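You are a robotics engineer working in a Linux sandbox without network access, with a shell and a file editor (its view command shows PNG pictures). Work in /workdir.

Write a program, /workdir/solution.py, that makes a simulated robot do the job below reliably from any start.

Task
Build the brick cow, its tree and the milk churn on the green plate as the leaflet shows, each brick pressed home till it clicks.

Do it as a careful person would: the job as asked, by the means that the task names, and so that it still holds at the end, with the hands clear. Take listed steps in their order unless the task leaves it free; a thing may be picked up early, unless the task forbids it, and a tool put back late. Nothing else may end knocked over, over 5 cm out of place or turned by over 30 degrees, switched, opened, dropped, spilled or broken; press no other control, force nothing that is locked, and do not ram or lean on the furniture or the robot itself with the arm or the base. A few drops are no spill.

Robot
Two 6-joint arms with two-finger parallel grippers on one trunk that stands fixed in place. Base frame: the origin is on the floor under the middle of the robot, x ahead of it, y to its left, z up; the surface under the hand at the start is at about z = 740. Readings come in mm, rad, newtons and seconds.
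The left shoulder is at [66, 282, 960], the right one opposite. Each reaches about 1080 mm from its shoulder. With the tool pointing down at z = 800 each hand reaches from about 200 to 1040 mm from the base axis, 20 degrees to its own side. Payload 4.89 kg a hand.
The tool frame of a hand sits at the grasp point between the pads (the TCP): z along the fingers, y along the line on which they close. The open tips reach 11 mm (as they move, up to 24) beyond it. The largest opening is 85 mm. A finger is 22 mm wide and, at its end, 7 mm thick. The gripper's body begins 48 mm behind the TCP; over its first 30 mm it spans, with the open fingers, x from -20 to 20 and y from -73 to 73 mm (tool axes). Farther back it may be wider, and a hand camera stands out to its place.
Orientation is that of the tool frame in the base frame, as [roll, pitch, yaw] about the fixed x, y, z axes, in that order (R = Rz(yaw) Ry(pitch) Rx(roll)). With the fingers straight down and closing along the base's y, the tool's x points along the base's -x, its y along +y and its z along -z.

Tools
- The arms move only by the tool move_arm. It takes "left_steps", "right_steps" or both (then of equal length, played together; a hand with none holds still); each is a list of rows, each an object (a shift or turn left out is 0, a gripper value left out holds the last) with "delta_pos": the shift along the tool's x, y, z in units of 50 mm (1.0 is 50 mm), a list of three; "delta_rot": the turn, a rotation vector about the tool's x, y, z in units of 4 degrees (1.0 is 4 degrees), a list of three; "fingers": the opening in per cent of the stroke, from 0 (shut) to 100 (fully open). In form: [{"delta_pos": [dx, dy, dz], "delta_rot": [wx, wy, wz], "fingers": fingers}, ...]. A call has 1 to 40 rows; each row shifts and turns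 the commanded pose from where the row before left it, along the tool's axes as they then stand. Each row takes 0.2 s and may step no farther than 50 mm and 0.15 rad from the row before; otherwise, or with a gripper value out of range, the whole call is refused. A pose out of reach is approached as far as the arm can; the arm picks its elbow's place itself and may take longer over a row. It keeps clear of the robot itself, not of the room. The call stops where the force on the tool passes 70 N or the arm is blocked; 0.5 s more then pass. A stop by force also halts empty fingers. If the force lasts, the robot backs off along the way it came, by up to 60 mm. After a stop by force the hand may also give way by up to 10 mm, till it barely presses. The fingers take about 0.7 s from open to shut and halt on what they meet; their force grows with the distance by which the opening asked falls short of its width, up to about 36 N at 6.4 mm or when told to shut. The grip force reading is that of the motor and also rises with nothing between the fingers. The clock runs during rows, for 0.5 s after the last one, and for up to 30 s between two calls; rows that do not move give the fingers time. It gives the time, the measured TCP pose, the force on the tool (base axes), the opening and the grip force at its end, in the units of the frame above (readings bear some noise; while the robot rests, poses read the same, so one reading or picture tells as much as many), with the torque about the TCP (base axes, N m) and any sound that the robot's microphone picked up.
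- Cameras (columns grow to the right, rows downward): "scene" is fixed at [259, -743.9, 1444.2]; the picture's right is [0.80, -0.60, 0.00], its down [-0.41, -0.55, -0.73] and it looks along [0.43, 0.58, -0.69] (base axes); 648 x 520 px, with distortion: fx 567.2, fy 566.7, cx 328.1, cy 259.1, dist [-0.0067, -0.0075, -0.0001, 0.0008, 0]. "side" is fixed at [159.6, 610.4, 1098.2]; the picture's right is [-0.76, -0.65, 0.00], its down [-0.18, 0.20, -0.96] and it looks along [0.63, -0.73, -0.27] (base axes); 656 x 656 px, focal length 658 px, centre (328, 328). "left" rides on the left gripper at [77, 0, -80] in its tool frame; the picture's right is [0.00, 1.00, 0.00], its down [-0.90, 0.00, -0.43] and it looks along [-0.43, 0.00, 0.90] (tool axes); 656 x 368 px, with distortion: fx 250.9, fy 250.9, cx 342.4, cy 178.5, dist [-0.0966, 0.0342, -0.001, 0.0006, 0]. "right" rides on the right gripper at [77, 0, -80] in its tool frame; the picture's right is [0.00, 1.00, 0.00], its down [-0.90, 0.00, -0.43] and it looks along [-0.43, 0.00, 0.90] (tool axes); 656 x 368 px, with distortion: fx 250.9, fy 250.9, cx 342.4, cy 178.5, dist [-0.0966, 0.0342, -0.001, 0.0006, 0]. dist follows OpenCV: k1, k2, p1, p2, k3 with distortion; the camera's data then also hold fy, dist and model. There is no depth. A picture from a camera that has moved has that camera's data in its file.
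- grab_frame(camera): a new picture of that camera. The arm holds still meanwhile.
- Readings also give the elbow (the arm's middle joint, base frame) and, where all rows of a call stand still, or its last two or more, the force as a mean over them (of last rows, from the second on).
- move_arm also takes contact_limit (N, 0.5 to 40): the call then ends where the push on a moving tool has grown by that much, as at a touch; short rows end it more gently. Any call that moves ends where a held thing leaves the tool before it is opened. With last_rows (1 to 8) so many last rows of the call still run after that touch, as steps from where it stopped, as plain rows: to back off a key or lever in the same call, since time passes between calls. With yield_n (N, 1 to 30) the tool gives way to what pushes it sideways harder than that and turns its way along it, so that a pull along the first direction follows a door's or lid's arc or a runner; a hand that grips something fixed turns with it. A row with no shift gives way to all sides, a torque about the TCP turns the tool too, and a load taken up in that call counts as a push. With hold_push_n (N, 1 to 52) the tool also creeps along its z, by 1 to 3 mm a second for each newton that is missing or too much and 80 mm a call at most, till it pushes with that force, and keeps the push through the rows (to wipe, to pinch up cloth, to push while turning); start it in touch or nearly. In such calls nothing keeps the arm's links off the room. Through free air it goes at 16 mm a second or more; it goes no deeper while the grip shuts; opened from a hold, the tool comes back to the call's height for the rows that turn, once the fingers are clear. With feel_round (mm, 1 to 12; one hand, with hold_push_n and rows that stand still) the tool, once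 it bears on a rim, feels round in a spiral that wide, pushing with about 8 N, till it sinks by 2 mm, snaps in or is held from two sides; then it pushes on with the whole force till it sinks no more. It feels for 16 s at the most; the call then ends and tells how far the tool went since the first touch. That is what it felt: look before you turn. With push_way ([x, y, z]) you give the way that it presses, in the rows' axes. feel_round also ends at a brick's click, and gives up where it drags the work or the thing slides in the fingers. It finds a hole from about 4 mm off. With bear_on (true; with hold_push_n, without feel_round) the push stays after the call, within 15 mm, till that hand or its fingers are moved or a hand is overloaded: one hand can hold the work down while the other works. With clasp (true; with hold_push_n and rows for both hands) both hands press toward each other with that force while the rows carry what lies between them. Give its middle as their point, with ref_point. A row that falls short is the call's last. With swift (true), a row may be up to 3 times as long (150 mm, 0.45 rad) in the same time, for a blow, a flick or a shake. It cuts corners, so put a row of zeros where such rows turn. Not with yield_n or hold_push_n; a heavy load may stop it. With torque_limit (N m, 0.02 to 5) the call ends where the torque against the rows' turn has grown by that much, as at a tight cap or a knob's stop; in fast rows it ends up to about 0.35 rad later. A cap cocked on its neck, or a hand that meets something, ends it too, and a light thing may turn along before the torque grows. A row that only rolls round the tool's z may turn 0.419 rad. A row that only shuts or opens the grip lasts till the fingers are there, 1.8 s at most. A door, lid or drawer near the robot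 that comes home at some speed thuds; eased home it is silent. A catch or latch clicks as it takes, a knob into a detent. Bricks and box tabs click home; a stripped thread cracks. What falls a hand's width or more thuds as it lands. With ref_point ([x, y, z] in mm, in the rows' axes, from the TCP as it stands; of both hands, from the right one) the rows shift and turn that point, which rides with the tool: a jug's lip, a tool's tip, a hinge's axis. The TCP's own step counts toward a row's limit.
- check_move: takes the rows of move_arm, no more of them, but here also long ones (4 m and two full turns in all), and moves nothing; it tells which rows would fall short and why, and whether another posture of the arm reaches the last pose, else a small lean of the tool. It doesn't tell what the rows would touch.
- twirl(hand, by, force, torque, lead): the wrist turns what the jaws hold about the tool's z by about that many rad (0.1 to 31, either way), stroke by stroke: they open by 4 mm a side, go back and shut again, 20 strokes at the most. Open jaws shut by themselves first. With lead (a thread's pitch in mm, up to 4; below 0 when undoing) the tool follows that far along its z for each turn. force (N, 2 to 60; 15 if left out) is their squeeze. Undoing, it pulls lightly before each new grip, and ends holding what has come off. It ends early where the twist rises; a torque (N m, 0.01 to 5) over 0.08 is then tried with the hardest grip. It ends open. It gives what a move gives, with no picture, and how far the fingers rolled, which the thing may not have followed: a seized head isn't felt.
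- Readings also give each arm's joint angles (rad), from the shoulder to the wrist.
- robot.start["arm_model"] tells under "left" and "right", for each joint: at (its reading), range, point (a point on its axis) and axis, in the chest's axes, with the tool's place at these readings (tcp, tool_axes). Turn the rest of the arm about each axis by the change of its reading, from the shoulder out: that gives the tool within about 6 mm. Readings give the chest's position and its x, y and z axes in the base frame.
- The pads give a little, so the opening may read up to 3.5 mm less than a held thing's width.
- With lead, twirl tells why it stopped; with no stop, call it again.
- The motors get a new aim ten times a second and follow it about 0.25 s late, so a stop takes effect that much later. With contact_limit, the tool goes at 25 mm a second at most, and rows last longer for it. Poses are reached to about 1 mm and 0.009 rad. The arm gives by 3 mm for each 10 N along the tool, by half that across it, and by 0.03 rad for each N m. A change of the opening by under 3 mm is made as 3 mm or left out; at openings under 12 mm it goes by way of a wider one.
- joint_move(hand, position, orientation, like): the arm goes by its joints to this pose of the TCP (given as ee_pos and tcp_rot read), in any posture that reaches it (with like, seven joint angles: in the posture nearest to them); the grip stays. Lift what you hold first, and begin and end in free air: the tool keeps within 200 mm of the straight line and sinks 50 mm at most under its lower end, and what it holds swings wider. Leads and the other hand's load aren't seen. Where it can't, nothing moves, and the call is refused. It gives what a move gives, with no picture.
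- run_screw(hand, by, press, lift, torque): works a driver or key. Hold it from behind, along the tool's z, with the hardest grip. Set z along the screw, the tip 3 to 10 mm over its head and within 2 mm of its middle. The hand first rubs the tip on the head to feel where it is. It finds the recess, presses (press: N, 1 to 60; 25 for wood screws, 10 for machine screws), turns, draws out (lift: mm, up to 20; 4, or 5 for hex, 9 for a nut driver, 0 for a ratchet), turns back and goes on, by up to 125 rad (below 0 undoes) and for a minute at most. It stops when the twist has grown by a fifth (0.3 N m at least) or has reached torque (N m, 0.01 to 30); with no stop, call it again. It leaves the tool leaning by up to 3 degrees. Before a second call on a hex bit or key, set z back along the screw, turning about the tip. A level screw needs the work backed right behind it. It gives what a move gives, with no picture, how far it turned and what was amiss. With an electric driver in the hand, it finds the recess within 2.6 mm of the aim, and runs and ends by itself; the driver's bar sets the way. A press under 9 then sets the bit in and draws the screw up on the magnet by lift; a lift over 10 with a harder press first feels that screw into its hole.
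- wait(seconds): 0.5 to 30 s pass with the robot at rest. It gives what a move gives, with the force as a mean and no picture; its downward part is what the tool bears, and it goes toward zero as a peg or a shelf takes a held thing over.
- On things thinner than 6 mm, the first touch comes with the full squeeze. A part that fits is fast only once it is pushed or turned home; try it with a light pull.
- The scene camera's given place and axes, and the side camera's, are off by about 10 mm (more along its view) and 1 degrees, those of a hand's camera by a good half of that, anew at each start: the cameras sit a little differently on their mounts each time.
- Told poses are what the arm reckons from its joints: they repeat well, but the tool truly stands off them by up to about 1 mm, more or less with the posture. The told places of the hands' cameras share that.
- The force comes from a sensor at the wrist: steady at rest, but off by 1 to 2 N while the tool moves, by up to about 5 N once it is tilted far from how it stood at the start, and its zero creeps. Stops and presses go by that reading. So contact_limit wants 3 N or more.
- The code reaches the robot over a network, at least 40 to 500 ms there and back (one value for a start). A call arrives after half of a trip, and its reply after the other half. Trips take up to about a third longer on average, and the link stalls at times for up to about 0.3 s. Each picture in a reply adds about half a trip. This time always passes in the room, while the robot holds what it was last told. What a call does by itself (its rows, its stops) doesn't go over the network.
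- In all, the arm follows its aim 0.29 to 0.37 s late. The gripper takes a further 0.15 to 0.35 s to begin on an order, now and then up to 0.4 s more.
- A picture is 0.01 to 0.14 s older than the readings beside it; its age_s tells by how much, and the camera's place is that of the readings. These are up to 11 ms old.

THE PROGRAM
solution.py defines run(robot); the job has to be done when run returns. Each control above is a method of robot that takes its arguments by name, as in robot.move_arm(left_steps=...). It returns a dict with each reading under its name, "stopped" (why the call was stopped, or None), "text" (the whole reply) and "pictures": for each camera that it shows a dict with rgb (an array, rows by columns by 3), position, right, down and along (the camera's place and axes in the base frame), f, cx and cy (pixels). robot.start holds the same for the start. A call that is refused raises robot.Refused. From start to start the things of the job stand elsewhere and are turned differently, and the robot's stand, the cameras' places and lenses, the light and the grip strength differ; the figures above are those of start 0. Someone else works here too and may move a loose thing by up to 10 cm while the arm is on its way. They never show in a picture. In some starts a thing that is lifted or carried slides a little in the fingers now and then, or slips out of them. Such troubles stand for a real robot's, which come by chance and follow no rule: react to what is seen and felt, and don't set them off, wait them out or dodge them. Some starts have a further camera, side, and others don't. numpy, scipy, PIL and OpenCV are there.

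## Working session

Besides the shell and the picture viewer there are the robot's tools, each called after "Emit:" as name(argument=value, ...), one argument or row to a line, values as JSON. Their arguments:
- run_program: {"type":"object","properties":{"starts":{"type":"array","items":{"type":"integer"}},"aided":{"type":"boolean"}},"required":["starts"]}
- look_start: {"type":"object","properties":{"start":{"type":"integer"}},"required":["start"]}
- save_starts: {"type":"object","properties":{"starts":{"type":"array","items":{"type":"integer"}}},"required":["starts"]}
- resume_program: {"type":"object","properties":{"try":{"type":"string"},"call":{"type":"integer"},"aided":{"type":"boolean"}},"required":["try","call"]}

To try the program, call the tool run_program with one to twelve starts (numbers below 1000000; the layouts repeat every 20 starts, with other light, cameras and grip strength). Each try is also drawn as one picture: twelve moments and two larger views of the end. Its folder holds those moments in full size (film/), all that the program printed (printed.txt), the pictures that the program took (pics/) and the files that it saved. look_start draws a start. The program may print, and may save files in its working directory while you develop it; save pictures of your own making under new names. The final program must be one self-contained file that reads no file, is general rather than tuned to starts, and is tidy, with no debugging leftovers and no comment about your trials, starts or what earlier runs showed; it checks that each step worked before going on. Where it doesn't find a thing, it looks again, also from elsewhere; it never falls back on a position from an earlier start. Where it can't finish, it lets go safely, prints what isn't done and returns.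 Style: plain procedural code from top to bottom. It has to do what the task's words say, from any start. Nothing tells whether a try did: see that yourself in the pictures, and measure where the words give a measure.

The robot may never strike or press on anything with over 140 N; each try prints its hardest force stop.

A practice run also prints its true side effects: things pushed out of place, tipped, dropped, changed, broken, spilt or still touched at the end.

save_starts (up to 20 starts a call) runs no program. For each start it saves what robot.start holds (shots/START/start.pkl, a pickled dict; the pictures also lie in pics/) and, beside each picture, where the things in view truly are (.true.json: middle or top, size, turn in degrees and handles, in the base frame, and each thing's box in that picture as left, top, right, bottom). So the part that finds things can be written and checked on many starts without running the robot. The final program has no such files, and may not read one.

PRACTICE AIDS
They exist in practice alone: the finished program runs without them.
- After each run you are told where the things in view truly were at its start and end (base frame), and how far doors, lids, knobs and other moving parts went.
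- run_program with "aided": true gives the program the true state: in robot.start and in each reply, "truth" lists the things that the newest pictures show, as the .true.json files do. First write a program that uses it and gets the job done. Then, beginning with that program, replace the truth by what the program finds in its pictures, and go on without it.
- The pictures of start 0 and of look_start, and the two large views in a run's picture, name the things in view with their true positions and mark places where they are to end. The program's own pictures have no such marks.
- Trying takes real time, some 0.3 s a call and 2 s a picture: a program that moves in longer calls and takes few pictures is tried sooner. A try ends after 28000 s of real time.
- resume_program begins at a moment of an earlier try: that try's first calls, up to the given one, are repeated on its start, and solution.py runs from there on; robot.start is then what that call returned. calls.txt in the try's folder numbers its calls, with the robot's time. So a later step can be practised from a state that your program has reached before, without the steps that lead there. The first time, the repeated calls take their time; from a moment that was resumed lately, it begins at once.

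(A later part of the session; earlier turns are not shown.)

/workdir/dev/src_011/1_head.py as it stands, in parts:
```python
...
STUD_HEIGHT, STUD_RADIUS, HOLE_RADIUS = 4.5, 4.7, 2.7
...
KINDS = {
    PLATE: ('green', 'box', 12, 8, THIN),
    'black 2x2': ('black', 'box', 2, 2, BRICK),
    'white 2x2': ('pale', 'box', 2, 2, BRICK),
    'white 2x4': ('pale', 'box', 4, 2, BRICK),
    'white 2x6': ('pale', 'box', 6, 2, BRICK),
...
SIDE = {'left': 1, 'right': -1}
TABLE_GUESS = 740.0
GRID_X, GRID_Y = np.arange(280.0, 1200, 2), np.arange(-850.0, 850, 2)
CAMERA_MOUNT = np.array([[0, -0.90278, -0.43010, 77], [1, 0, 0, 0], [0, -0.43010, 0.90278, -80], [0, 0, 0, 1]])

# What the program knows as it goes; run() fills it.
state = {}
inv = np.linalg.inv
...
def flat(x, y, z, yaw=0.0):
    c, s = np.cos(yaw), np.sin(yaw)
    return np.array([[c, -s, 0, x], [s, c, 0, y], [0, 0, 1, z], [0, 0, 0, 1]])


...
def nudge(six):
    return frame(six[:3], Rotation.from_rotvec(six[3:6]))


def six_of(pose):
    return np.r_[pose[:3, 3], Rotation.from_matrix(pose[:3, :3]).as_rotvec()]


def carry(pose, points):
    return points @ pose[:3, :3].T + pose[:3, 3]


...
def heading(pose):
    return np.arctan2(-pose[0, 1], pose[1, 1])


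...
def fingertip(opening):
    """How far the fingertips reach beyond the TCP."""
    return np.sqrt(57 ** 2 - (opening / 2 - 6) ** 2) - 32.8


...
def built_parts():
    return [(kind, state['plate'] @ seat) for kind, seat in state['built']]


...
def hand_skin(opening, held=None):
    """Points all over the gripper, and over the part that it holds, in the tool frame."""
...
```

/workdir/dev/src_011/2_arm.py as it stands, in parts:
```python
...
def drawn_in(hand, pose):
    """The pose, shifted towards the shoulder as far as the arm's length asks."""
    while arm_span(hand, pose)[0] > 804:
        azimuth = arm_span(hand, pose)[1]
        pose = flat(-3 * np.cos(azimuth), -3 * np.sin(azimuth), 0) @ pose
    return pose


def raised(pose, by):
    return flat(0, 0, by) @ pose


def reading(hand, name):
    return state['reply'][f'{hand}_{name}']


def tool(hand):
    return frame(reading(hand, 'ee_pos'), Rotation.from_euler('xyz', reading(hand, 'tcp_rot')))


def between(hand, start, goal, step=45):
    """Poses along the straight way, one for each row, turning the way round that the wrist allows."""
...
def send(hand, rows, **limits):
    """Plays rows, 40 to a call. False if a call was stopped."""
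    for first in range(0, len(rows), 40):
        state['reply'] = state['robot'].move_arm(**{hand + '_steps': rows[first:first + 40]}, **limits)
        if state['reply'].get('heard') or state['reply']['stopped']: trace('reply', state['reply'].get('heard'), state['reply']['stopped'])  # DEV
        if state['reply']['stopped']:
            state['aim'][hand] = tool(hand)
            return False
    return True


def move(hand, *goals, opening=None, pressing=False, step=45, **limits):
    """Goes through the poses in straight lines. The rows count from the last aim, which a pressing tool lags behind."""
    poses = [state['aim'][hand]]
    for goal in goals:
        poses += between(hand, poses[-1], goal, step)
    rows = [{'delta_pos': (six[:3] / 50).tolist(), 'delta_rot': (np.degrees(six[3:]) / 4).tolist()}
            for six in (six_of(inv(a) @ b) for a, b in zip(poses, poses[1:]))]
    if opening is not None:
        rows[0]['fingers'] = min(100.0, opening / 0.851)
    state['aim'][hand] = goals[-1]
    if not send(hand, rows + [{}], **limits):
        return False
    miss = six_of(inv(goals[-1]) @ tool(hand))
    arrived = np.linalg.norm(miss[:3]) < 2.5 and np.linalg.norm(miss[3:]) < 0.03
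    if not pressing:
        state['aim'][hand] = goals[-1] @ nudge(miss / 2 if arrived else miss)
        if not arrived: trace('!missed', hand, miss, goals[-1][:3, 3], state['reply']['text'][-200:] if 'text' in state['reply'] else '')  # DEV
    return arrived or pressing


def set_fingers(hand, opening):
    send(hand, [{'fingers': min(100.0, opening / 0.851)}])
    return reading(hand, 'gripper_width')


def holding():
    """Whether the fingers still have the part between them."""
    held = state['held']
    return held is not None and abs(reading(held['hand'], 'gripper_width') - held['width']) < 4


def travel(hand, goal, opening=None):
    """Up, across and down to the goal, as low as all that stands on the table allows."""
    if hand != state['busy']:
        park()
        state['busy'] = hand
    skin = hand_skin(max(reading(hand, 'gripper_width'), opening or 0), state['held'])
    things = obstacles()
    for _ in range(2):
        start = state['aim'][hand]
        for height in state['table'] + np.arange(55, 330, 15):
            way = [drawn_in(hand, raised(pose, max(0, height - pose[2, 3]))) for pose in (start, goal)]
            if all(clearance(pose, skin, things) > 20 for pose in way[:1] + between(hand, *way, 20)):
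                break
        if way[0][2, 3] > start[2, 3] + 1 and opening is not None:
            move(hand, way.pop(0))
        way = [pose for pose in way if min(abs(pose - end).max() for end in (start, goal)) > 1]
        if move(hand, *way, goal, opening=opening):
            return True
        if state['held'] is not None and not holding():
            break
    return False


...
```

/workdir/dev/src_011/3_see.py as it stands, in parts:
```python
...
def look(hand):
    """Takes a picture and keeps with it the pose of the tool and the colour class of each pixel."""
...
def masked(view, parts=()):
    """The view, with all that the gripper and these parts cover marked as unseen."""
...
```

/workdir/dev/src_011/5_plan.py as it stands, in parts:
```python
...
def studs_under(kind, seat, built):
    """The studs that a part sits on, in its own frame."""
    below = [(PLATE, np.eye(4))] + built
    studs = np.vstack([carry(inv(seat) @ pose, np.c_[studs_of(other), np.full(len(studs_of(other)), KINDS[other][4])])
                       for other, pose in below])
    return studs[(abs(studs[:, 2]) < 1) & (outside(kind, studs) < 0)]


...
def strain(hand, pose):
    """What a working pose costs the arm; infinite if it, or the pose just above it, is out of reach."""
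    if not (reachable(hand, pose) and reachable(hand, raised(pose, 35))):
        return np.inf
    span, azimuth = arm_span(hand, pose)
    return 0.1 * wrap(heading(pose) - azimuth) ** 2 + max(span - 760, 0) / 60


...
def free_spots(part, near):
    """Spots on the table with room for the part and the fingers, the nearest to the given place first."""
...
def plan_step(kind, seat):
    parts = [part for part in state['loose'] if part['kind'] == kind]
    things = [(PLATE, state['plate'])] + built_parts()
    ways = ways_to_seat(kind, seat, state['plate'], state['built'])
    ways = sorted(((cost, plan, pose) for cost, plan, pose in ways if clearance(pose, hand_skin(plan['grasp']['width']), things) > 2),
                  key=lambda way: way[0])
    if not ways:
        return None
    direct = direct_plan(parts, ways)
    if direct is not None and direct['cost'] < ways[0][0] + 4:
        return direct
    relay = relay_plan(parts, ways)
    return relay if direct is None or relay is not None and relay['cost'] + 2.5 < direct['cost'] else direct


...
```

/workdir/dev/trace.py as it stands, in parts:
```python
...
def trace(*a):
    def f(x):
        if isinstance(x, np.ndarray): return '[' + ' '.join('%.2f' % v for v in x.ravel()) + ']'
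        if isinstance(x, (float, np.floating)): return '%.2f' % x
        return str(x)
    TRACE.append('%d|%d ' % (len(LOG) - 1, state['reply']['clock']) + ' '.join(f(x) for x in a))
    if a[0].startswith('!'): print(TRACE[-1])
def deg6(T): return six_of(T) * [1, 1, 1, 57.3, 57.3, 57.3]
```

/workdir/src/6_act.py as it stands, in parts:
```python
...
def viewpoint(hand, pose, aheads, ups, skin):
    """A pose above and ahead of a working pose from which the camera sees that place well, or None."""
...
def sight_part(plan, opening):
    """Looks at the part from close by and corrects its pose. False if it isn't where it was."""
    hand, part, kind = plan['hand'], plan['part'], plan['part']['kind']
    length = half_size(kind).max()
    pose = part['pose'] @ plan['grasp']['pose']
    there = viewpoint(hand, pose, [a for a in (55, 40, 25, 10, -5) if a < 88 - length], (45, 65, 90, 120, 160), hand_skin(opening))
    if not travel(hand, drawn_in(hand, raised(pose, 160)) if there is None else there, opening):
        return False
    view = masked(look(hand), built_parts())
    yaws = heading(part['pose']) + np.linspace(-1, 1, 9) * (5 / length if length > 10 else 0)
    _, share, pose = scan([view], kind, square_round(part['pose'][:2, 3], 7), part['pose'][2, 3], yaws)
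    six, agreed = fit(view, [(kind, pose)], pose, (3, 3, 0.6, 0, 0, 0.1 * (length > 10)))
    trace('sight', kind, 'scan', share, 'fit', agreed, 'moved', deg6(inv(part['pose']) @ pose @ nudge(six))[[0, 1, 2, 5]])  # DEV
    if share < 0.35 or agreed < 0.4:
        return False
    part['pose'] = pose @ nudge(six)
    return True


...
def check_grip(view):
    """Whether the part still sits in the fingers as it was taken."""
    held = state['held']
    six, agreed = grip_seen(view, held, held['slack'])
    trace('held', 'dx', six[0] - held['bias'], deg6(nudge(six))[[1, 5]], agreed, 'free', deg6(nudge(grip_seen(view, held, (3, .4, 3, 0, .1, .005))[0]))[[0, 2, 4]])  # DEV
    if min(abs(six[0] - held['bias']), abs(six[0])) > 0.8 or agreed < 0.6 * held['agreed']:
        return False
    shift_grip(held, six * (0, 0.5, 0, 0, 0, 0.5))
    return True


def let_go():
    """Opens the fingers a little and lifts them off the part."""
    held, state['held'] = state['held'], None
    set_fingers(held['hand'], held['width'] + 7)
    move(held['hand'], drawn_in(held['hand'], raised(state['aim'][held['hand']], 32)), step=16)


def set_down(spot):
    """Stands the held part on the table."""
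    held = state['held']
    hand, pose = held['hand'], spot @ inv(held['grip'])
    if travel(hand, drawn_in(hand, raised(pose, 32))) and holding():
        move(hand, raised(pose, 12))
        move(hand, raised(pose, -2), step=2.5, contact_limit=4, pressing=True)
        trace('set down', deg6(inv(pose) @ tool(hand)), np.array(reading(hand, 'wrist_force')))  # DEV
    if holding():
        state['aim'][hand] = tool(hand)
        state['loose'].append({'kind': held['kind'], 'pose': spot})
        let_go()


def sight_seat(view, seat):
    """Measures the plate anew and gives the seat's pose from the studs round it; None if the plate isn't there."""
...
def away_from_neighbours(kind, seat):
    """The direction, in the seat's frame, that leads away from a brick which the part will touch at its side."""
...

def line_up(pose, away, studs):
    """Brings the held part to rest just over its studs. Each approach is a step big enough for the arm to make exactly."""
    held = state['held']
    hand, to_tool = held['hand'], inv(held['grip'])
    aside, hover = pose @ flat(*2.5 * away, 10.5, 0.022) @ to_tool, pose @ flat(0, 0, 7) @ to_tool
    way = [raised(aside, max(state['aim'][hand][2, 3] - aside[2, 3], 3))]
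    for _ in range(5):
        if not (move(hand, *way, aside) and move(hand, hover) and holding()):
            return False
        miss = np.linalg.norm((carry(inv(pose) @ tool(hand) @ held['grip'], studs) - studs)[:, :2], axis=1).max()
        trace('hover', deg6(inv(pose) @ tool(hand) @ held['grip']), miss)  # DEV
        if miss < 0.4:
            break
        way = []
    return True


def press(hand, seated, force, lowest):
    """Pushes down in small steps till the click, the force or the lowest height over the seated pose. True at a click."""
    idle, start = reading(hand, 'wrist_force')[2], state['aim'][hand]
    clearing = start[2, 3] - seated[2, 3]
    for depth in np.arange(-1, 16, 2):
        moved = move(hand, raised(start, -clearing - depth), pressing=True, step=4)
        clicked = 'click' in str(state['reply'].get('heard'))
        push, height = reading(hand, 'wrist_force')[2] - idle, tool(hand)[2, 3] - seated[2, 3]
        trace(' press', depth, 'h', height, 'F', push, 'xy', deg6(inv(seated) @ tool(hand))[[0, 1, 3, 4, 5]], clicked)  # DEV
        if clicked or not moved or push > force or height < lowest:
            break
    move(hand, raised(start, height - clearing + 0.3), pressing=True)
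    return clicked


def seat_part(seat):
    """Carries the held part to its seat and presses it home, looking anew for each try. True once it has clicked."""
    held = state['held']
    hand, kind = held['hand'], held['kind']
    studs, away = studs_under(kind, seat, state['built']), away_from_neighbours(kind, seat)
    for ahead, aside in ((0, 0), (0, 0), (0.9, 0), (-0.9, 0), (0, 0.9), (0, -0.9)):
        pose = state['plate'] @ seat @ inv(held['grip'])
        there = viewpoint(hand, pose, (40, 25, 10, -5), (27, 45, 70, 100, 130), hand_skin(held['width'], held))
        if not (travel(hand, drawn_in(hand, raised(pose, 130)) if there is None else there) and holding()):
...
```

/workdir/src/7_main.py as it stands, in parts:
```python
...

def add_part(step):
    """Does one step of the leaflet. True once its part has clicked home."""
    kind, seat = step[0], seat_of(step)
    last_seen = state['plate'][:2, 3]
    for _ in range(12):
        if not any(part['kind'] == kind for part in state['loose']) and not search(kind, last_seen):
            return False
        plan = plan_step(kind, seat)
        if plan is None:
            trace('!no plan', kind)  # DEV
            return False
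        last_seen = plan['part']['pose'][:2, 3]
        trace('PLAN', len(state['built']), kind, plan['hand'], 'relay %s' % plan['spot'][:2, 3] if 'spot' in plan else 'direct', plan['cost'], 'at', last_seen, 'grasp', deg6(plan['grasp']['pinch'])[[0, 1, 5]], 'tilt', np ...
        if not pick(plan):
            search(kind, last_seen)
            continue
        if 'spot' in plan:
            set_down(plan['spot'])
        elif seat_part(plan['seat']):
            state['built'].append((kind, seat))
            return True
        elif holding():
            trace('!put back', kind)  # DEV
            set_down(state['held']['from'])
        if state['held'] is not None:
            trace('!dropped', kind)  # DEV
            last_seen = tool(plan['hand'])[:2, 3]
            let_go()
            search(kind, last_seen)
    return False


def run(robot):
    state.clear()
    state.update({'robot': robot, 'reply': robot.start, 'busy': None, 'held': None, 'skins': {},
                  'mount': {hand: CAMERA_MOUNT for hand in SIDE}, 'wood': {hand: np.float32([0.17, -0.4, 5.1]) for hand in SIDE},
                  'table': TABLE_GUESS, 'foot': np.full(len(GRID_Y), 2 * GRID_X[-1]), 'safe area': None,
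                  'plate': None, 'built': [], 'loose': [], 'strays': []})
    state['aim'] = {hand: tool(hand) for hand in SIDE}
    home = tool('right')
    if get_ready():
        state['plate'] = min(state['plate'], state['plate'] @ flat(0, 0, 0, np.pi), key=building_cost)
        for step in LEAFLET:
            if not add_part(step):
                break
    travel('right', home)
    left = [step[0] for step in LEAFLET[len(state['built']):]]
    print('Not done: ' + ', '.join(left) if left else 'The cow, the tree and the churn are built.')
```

View /tmp/crop.png

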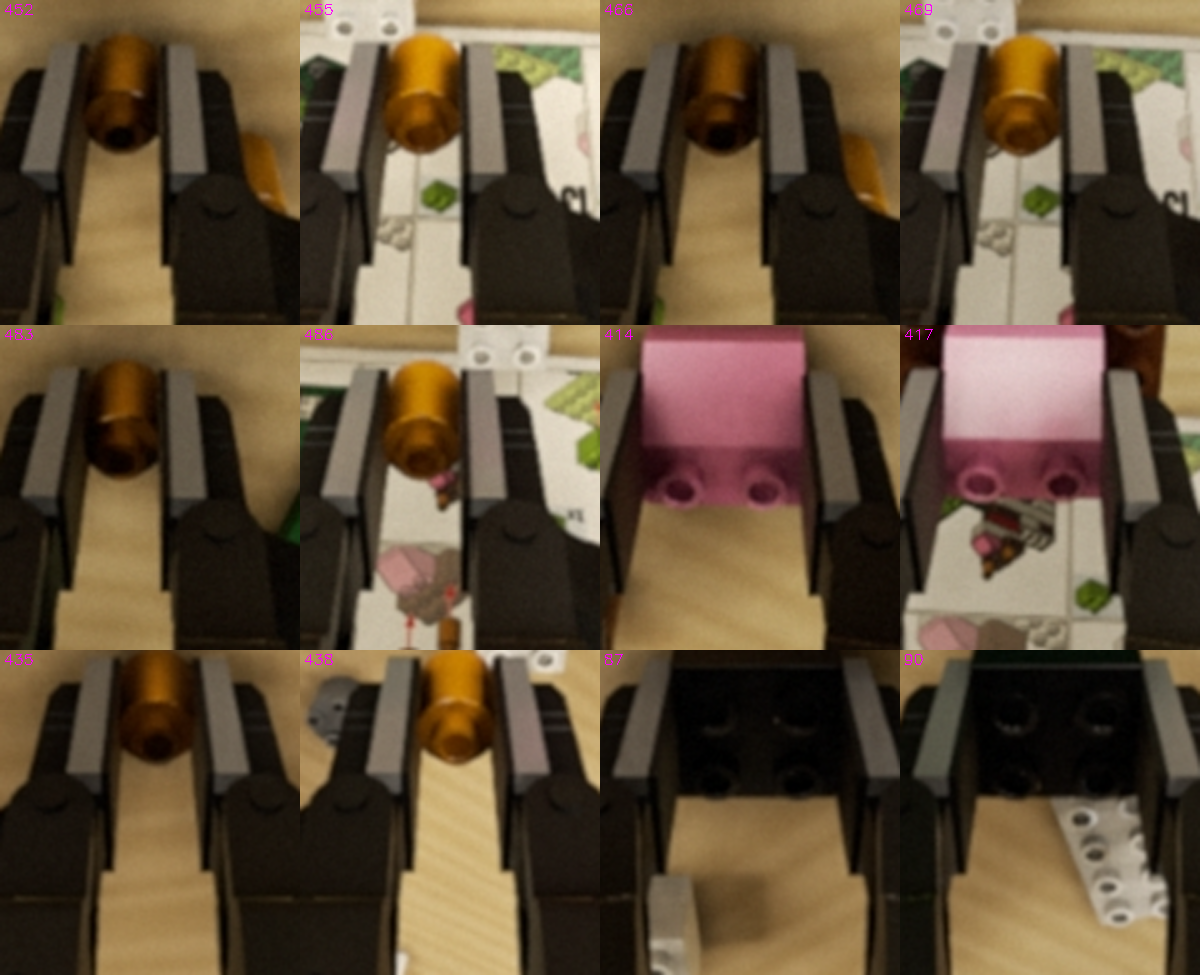

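```bash
cd /workdir
python3 - <<'E'
def sub(p,a,b):
    s=open(p).read(); assert s.count(a)==1,(p,a,s.count(a)); open(p,'w').write(s.replace(a,b))
p='src/2_arm.py'
sub(p,"""        if state['reply'].get('heard') or""","""        state['clicks'] += str(state['reply'].get('heard')).count('click')
        if state['reply'].get('heard') or""")
sub(p,"state['reply']['stopped'])  # DEV","str(state['reply']['stopped'])[:75])  # DEV")
s=open(p).read()
a=s.index("def move(");b=s.index("def set_fingers")
s=s[:a]+'''def move(hand, *goals, opening=None, pressing=False, step=45, **limits):
    """Goes through the poses in straight lines, resting at each. The rows count from the last aim, which a pressing tool lags behind."""
    rows = []
    for goal in goals:
        poses = [state['aim'][hand]] + between(hand, state['aim'][hand], goal, step)
        rows += [{'delta_pos': (six[:3] / 50).tolist(), 'delta_rot': (np.degrees(six[3:]) / 4).tolist()}
                 for six in (six_of(inv(a) @ b) for a, b in zip(poses, poses[1:]))] + [{}]
        state['aim'][hand] = goal
    if opening is not None:
        rows[0]['fingers'] = min(100.0, opening / 0.851)
    if not send(hand, rows, **limits):
        return False
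    if pressing:
        return True
    miss = six_of(inv(goals[-1]) @ tool(hand))
    distance, turn = np.linalg.norm(miss[:3]), np.linalg.norm(miss[3:])
    state['aim'][hand] = goals[-1] @ nudge(miss / 2 if distance < 1.2 and turn < 0.015 else miss)
    if not (distance < 4 and turn < 0.03): trace('!missed', hand, miss, goals[-1][:3, 3], np.array(reading(hand, 'wrist_force')))  # DEV
    return distance < 4 and turn < 0.03


'''+s[b:]
s=s.replace("np.arange(55, 330, 15)","np.arange(70, 330, 15)")
open(p,'w').write(s)

p='src/6_act.py'
s=open(p).read()
a=s.index("def line_up(")
s=s[:a]+'''def line_up(pose, away, studs):
    """Brings the held part to rest just over its studs and lightly against its neighbour. Gives that pose, or None.

    Each approach is a step big enough for the arm to make, and is repeated till it ends close enough."""
    held = state['held']
    hand, to_tool = held['hand'], inv(held['grip'])
    aside = pose @ flat(*3.5 * away, 10.5, 0.022) @ to_tool
    if not move(hand, raised(aside, max(state['aim'][hand][2, 3] - aside[2, 3], 3))):
        return None
    pose = pose @ flat(*-0.2 * away, 0)
    for _ in range(8):
        if not (move(hand, aside) and move(hand, raised(pose, HOVER) @ to_tool) and holding()):
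            return None
        off = (carry(inv(pose) @ tool(hand) @ held['grip'], studs) - studs)[:, :2]
        shove = min(off.mean(0) @ away, 0) * away
        pose = pose @ flat(*shove, 0)
        trace('hover', deg6(inv(pose) @ tool(hand) @ held['grip']), np.linalg.norm(off - shove, axis=1).max(), np.linalg.norm(shove))  # DEV
        if np.linalg.norm(off - shove, axis=1).max() < 0.4:
            break
    return pose


def press(hand, force):
    """From the hover, pushes down in small steps till the click or the force, then eases off. True at a click."""
    idle, start, clicks = reading(hand, 'wrist_force')[2], state['aim'][hand], state['clicks']
    for depth in np.arange(HOVER - 1, 36, 2):
        moved = move(hand, raised(start, -depth), pressing=True, step=4)
        push, sunk = reading(hand, 'wrist_force')[2] - idle, start[2, 3] - tool(hand)[2, 3]
        trace(' press', depth, 'h', HOVER - sunk, 'F', push, 'xy', deg6(inv(raised(start, -sunk)) @ tool(hand))[[0, 1, 3, 4, 5]])  # DEV
        if state['clicks'] > clicks or not moved or push > force or sunk > HOVER + 2.5:
            break
    if state['clicks'] == clicks:
        move(hand, raised(start, -min(sunk, HOVER)), pressing=True)
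    if state['clicks'] > clicks:
        move(hand, raised(start, -max(sunk - 0.3, HOVER - 1)), pressing=True)
    return state['clicks'] > clicks


def push_home(hand, kind, pose, studs):
    """Presses a part that sits on its studs from above with the shut fingertips. True at a click."""
    hover = state['aim'][hand].copy()
    top = carry(pose, np.r_[studs.mean(0)[:2], KINDS[kind][4] + STUD_HEIGHT + HOVER + 11 * abs(hover[2, 0])])
    hover[:3, 3] = top - fingertip(0) * hover[:3, 2]
    set_fingers(hand, 0)
    clicked = move(hand, raised(hover, 5)) and move(hand, hover) and press(hand, 14 + 3.2 * len(studs))
    move(hand, drawn_in(hand, raised(hover, 15)))
    return clicked


def seat_part(seat, offset):
    """Carries the held part to its seat and presses it home, aiming off by the offset. True once it has clicked.

    A part that may have entered is never lifted, as the plate would come with it."""
    held = state['held']
    hand, kind = held['hand'], held['kind']
    studs, pose = studs_under(kind, seat, state['built']), state['plate'] @ seat @ inv(held['grip'])
    there = viewpoint(hand, pose, (40, 25, 10, -5), (30, 45, 70, 100, 130), hand_skin(held['width'], held))
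    if not (travel(hand, drawn_in(hand, raised(pose, 130)) if there is None else there) and holding()):
        return False
    view = look(hand)
    pose = sight_seat(view, seat) if check_grip(view) else None
    if pose is not None:
        pose = line_up(pose @ flat(*held['pinch'][:2, :2] @ offset, 0), away_from_neighbours(kind, seat), studs)
    if pose is None:
        return False
    if press(hand, 8 + 2.6 * len(studs)):
        let_go()
        return True
    trace('!no click', kind)  # DEV
    state['misses'] += 1
    if len(studs) > 1:
        let_go()
        if push_home(hand, kind, pose, studs):
            return True
        trace('!no click from above', kind)  # DEV
        state['loose'].append({'kind': kind, 'pose': raised(pose, STUD_HEIGHT)})
    return False
'''
s=s.replace("""    view = masked(look(hand), built_parts())
    yaws""","""    view = masked(look(hand), [(other, pose) for other, pose in built_parts() if pose[2, 3] + KINDS[other][4] > part['pose'][2, 3]])
    yaws""")
s=s.replace("abs(six[0])) > 0.8 or agreed < 0.6 * held['agreed']","abs(six[0])) > (0.8 if held['width'] > 20 else 1.8) or agreed < 0.55 * held['agreed']")
s=s.replace("""        move(hand, raised(pose, 12))
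        move(hand, raised(pose, -2), step=2.5""","""        move(hand, raised(pose, 20))
        move(hand, raised(pose, -2), step=2.5""")
open(p,'w').write(s)
sub('src/1_head.py',"TABLE_GUESS = 740.0\n","TABLE_GUESS = 740.0\nHOVER = 7.0\nOFFSETS = [(0, 0), (0, 0), (0.8, 0), (-0.8, 0), (0, 0.8), (0, -0.8)]\n")
p='src/7_main.py'
sub(p,"seat_part(plan['seat'])","seat_part(plan['seat'], OFFSETS[state['misses'] % len(OFFSETS)])")
sub(p,"    last_seen = state['plate'][:2, 3]\n","    last_seen, state['misses'] = state['plate'][:2, 3], 0\n")
sub(p,"'skins': {},","'skins': {}, 'clicks': 0,")
sub(p,"        plan = plan_step(kind, seat)\n","        plan = plan_step(kind, seat)\n")
sub(p,"""            set_down(state['held']['from'])""","""            set_down(state['held']['from'] if state['held']['from'][2, 3] < state['table'] + 3 else spare_spot())""")
sub(p,"def add_part(step):",'''def spare_spot():
    """A free spot on the table for the held part, near the hand and within its reach."""
    held = state['held']
    pose = tool(held['hand']) @ held['grip']
    spots = [flat(*spot, heading(pose)) for spot in free_spots(held, pose[:2, 3])]
    return next((spot for spot in spots if strain(held['hand'], spot @ inv(held['grip'])) < np.inf), held['from'])


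def add_part(step):''')
sub('src/5_plan.py',"    parts = [part for part in state['loose'] if part['kind'] == kind]\n","    parts = [part for part in state['loose'] if part['kind'] == kind]\n    parts = [part for part in parts if part['pose'][2, 3] > state['table'] + 3] or parts\n")
E
./build.sh dev
```

```text
1226 solution.py
```

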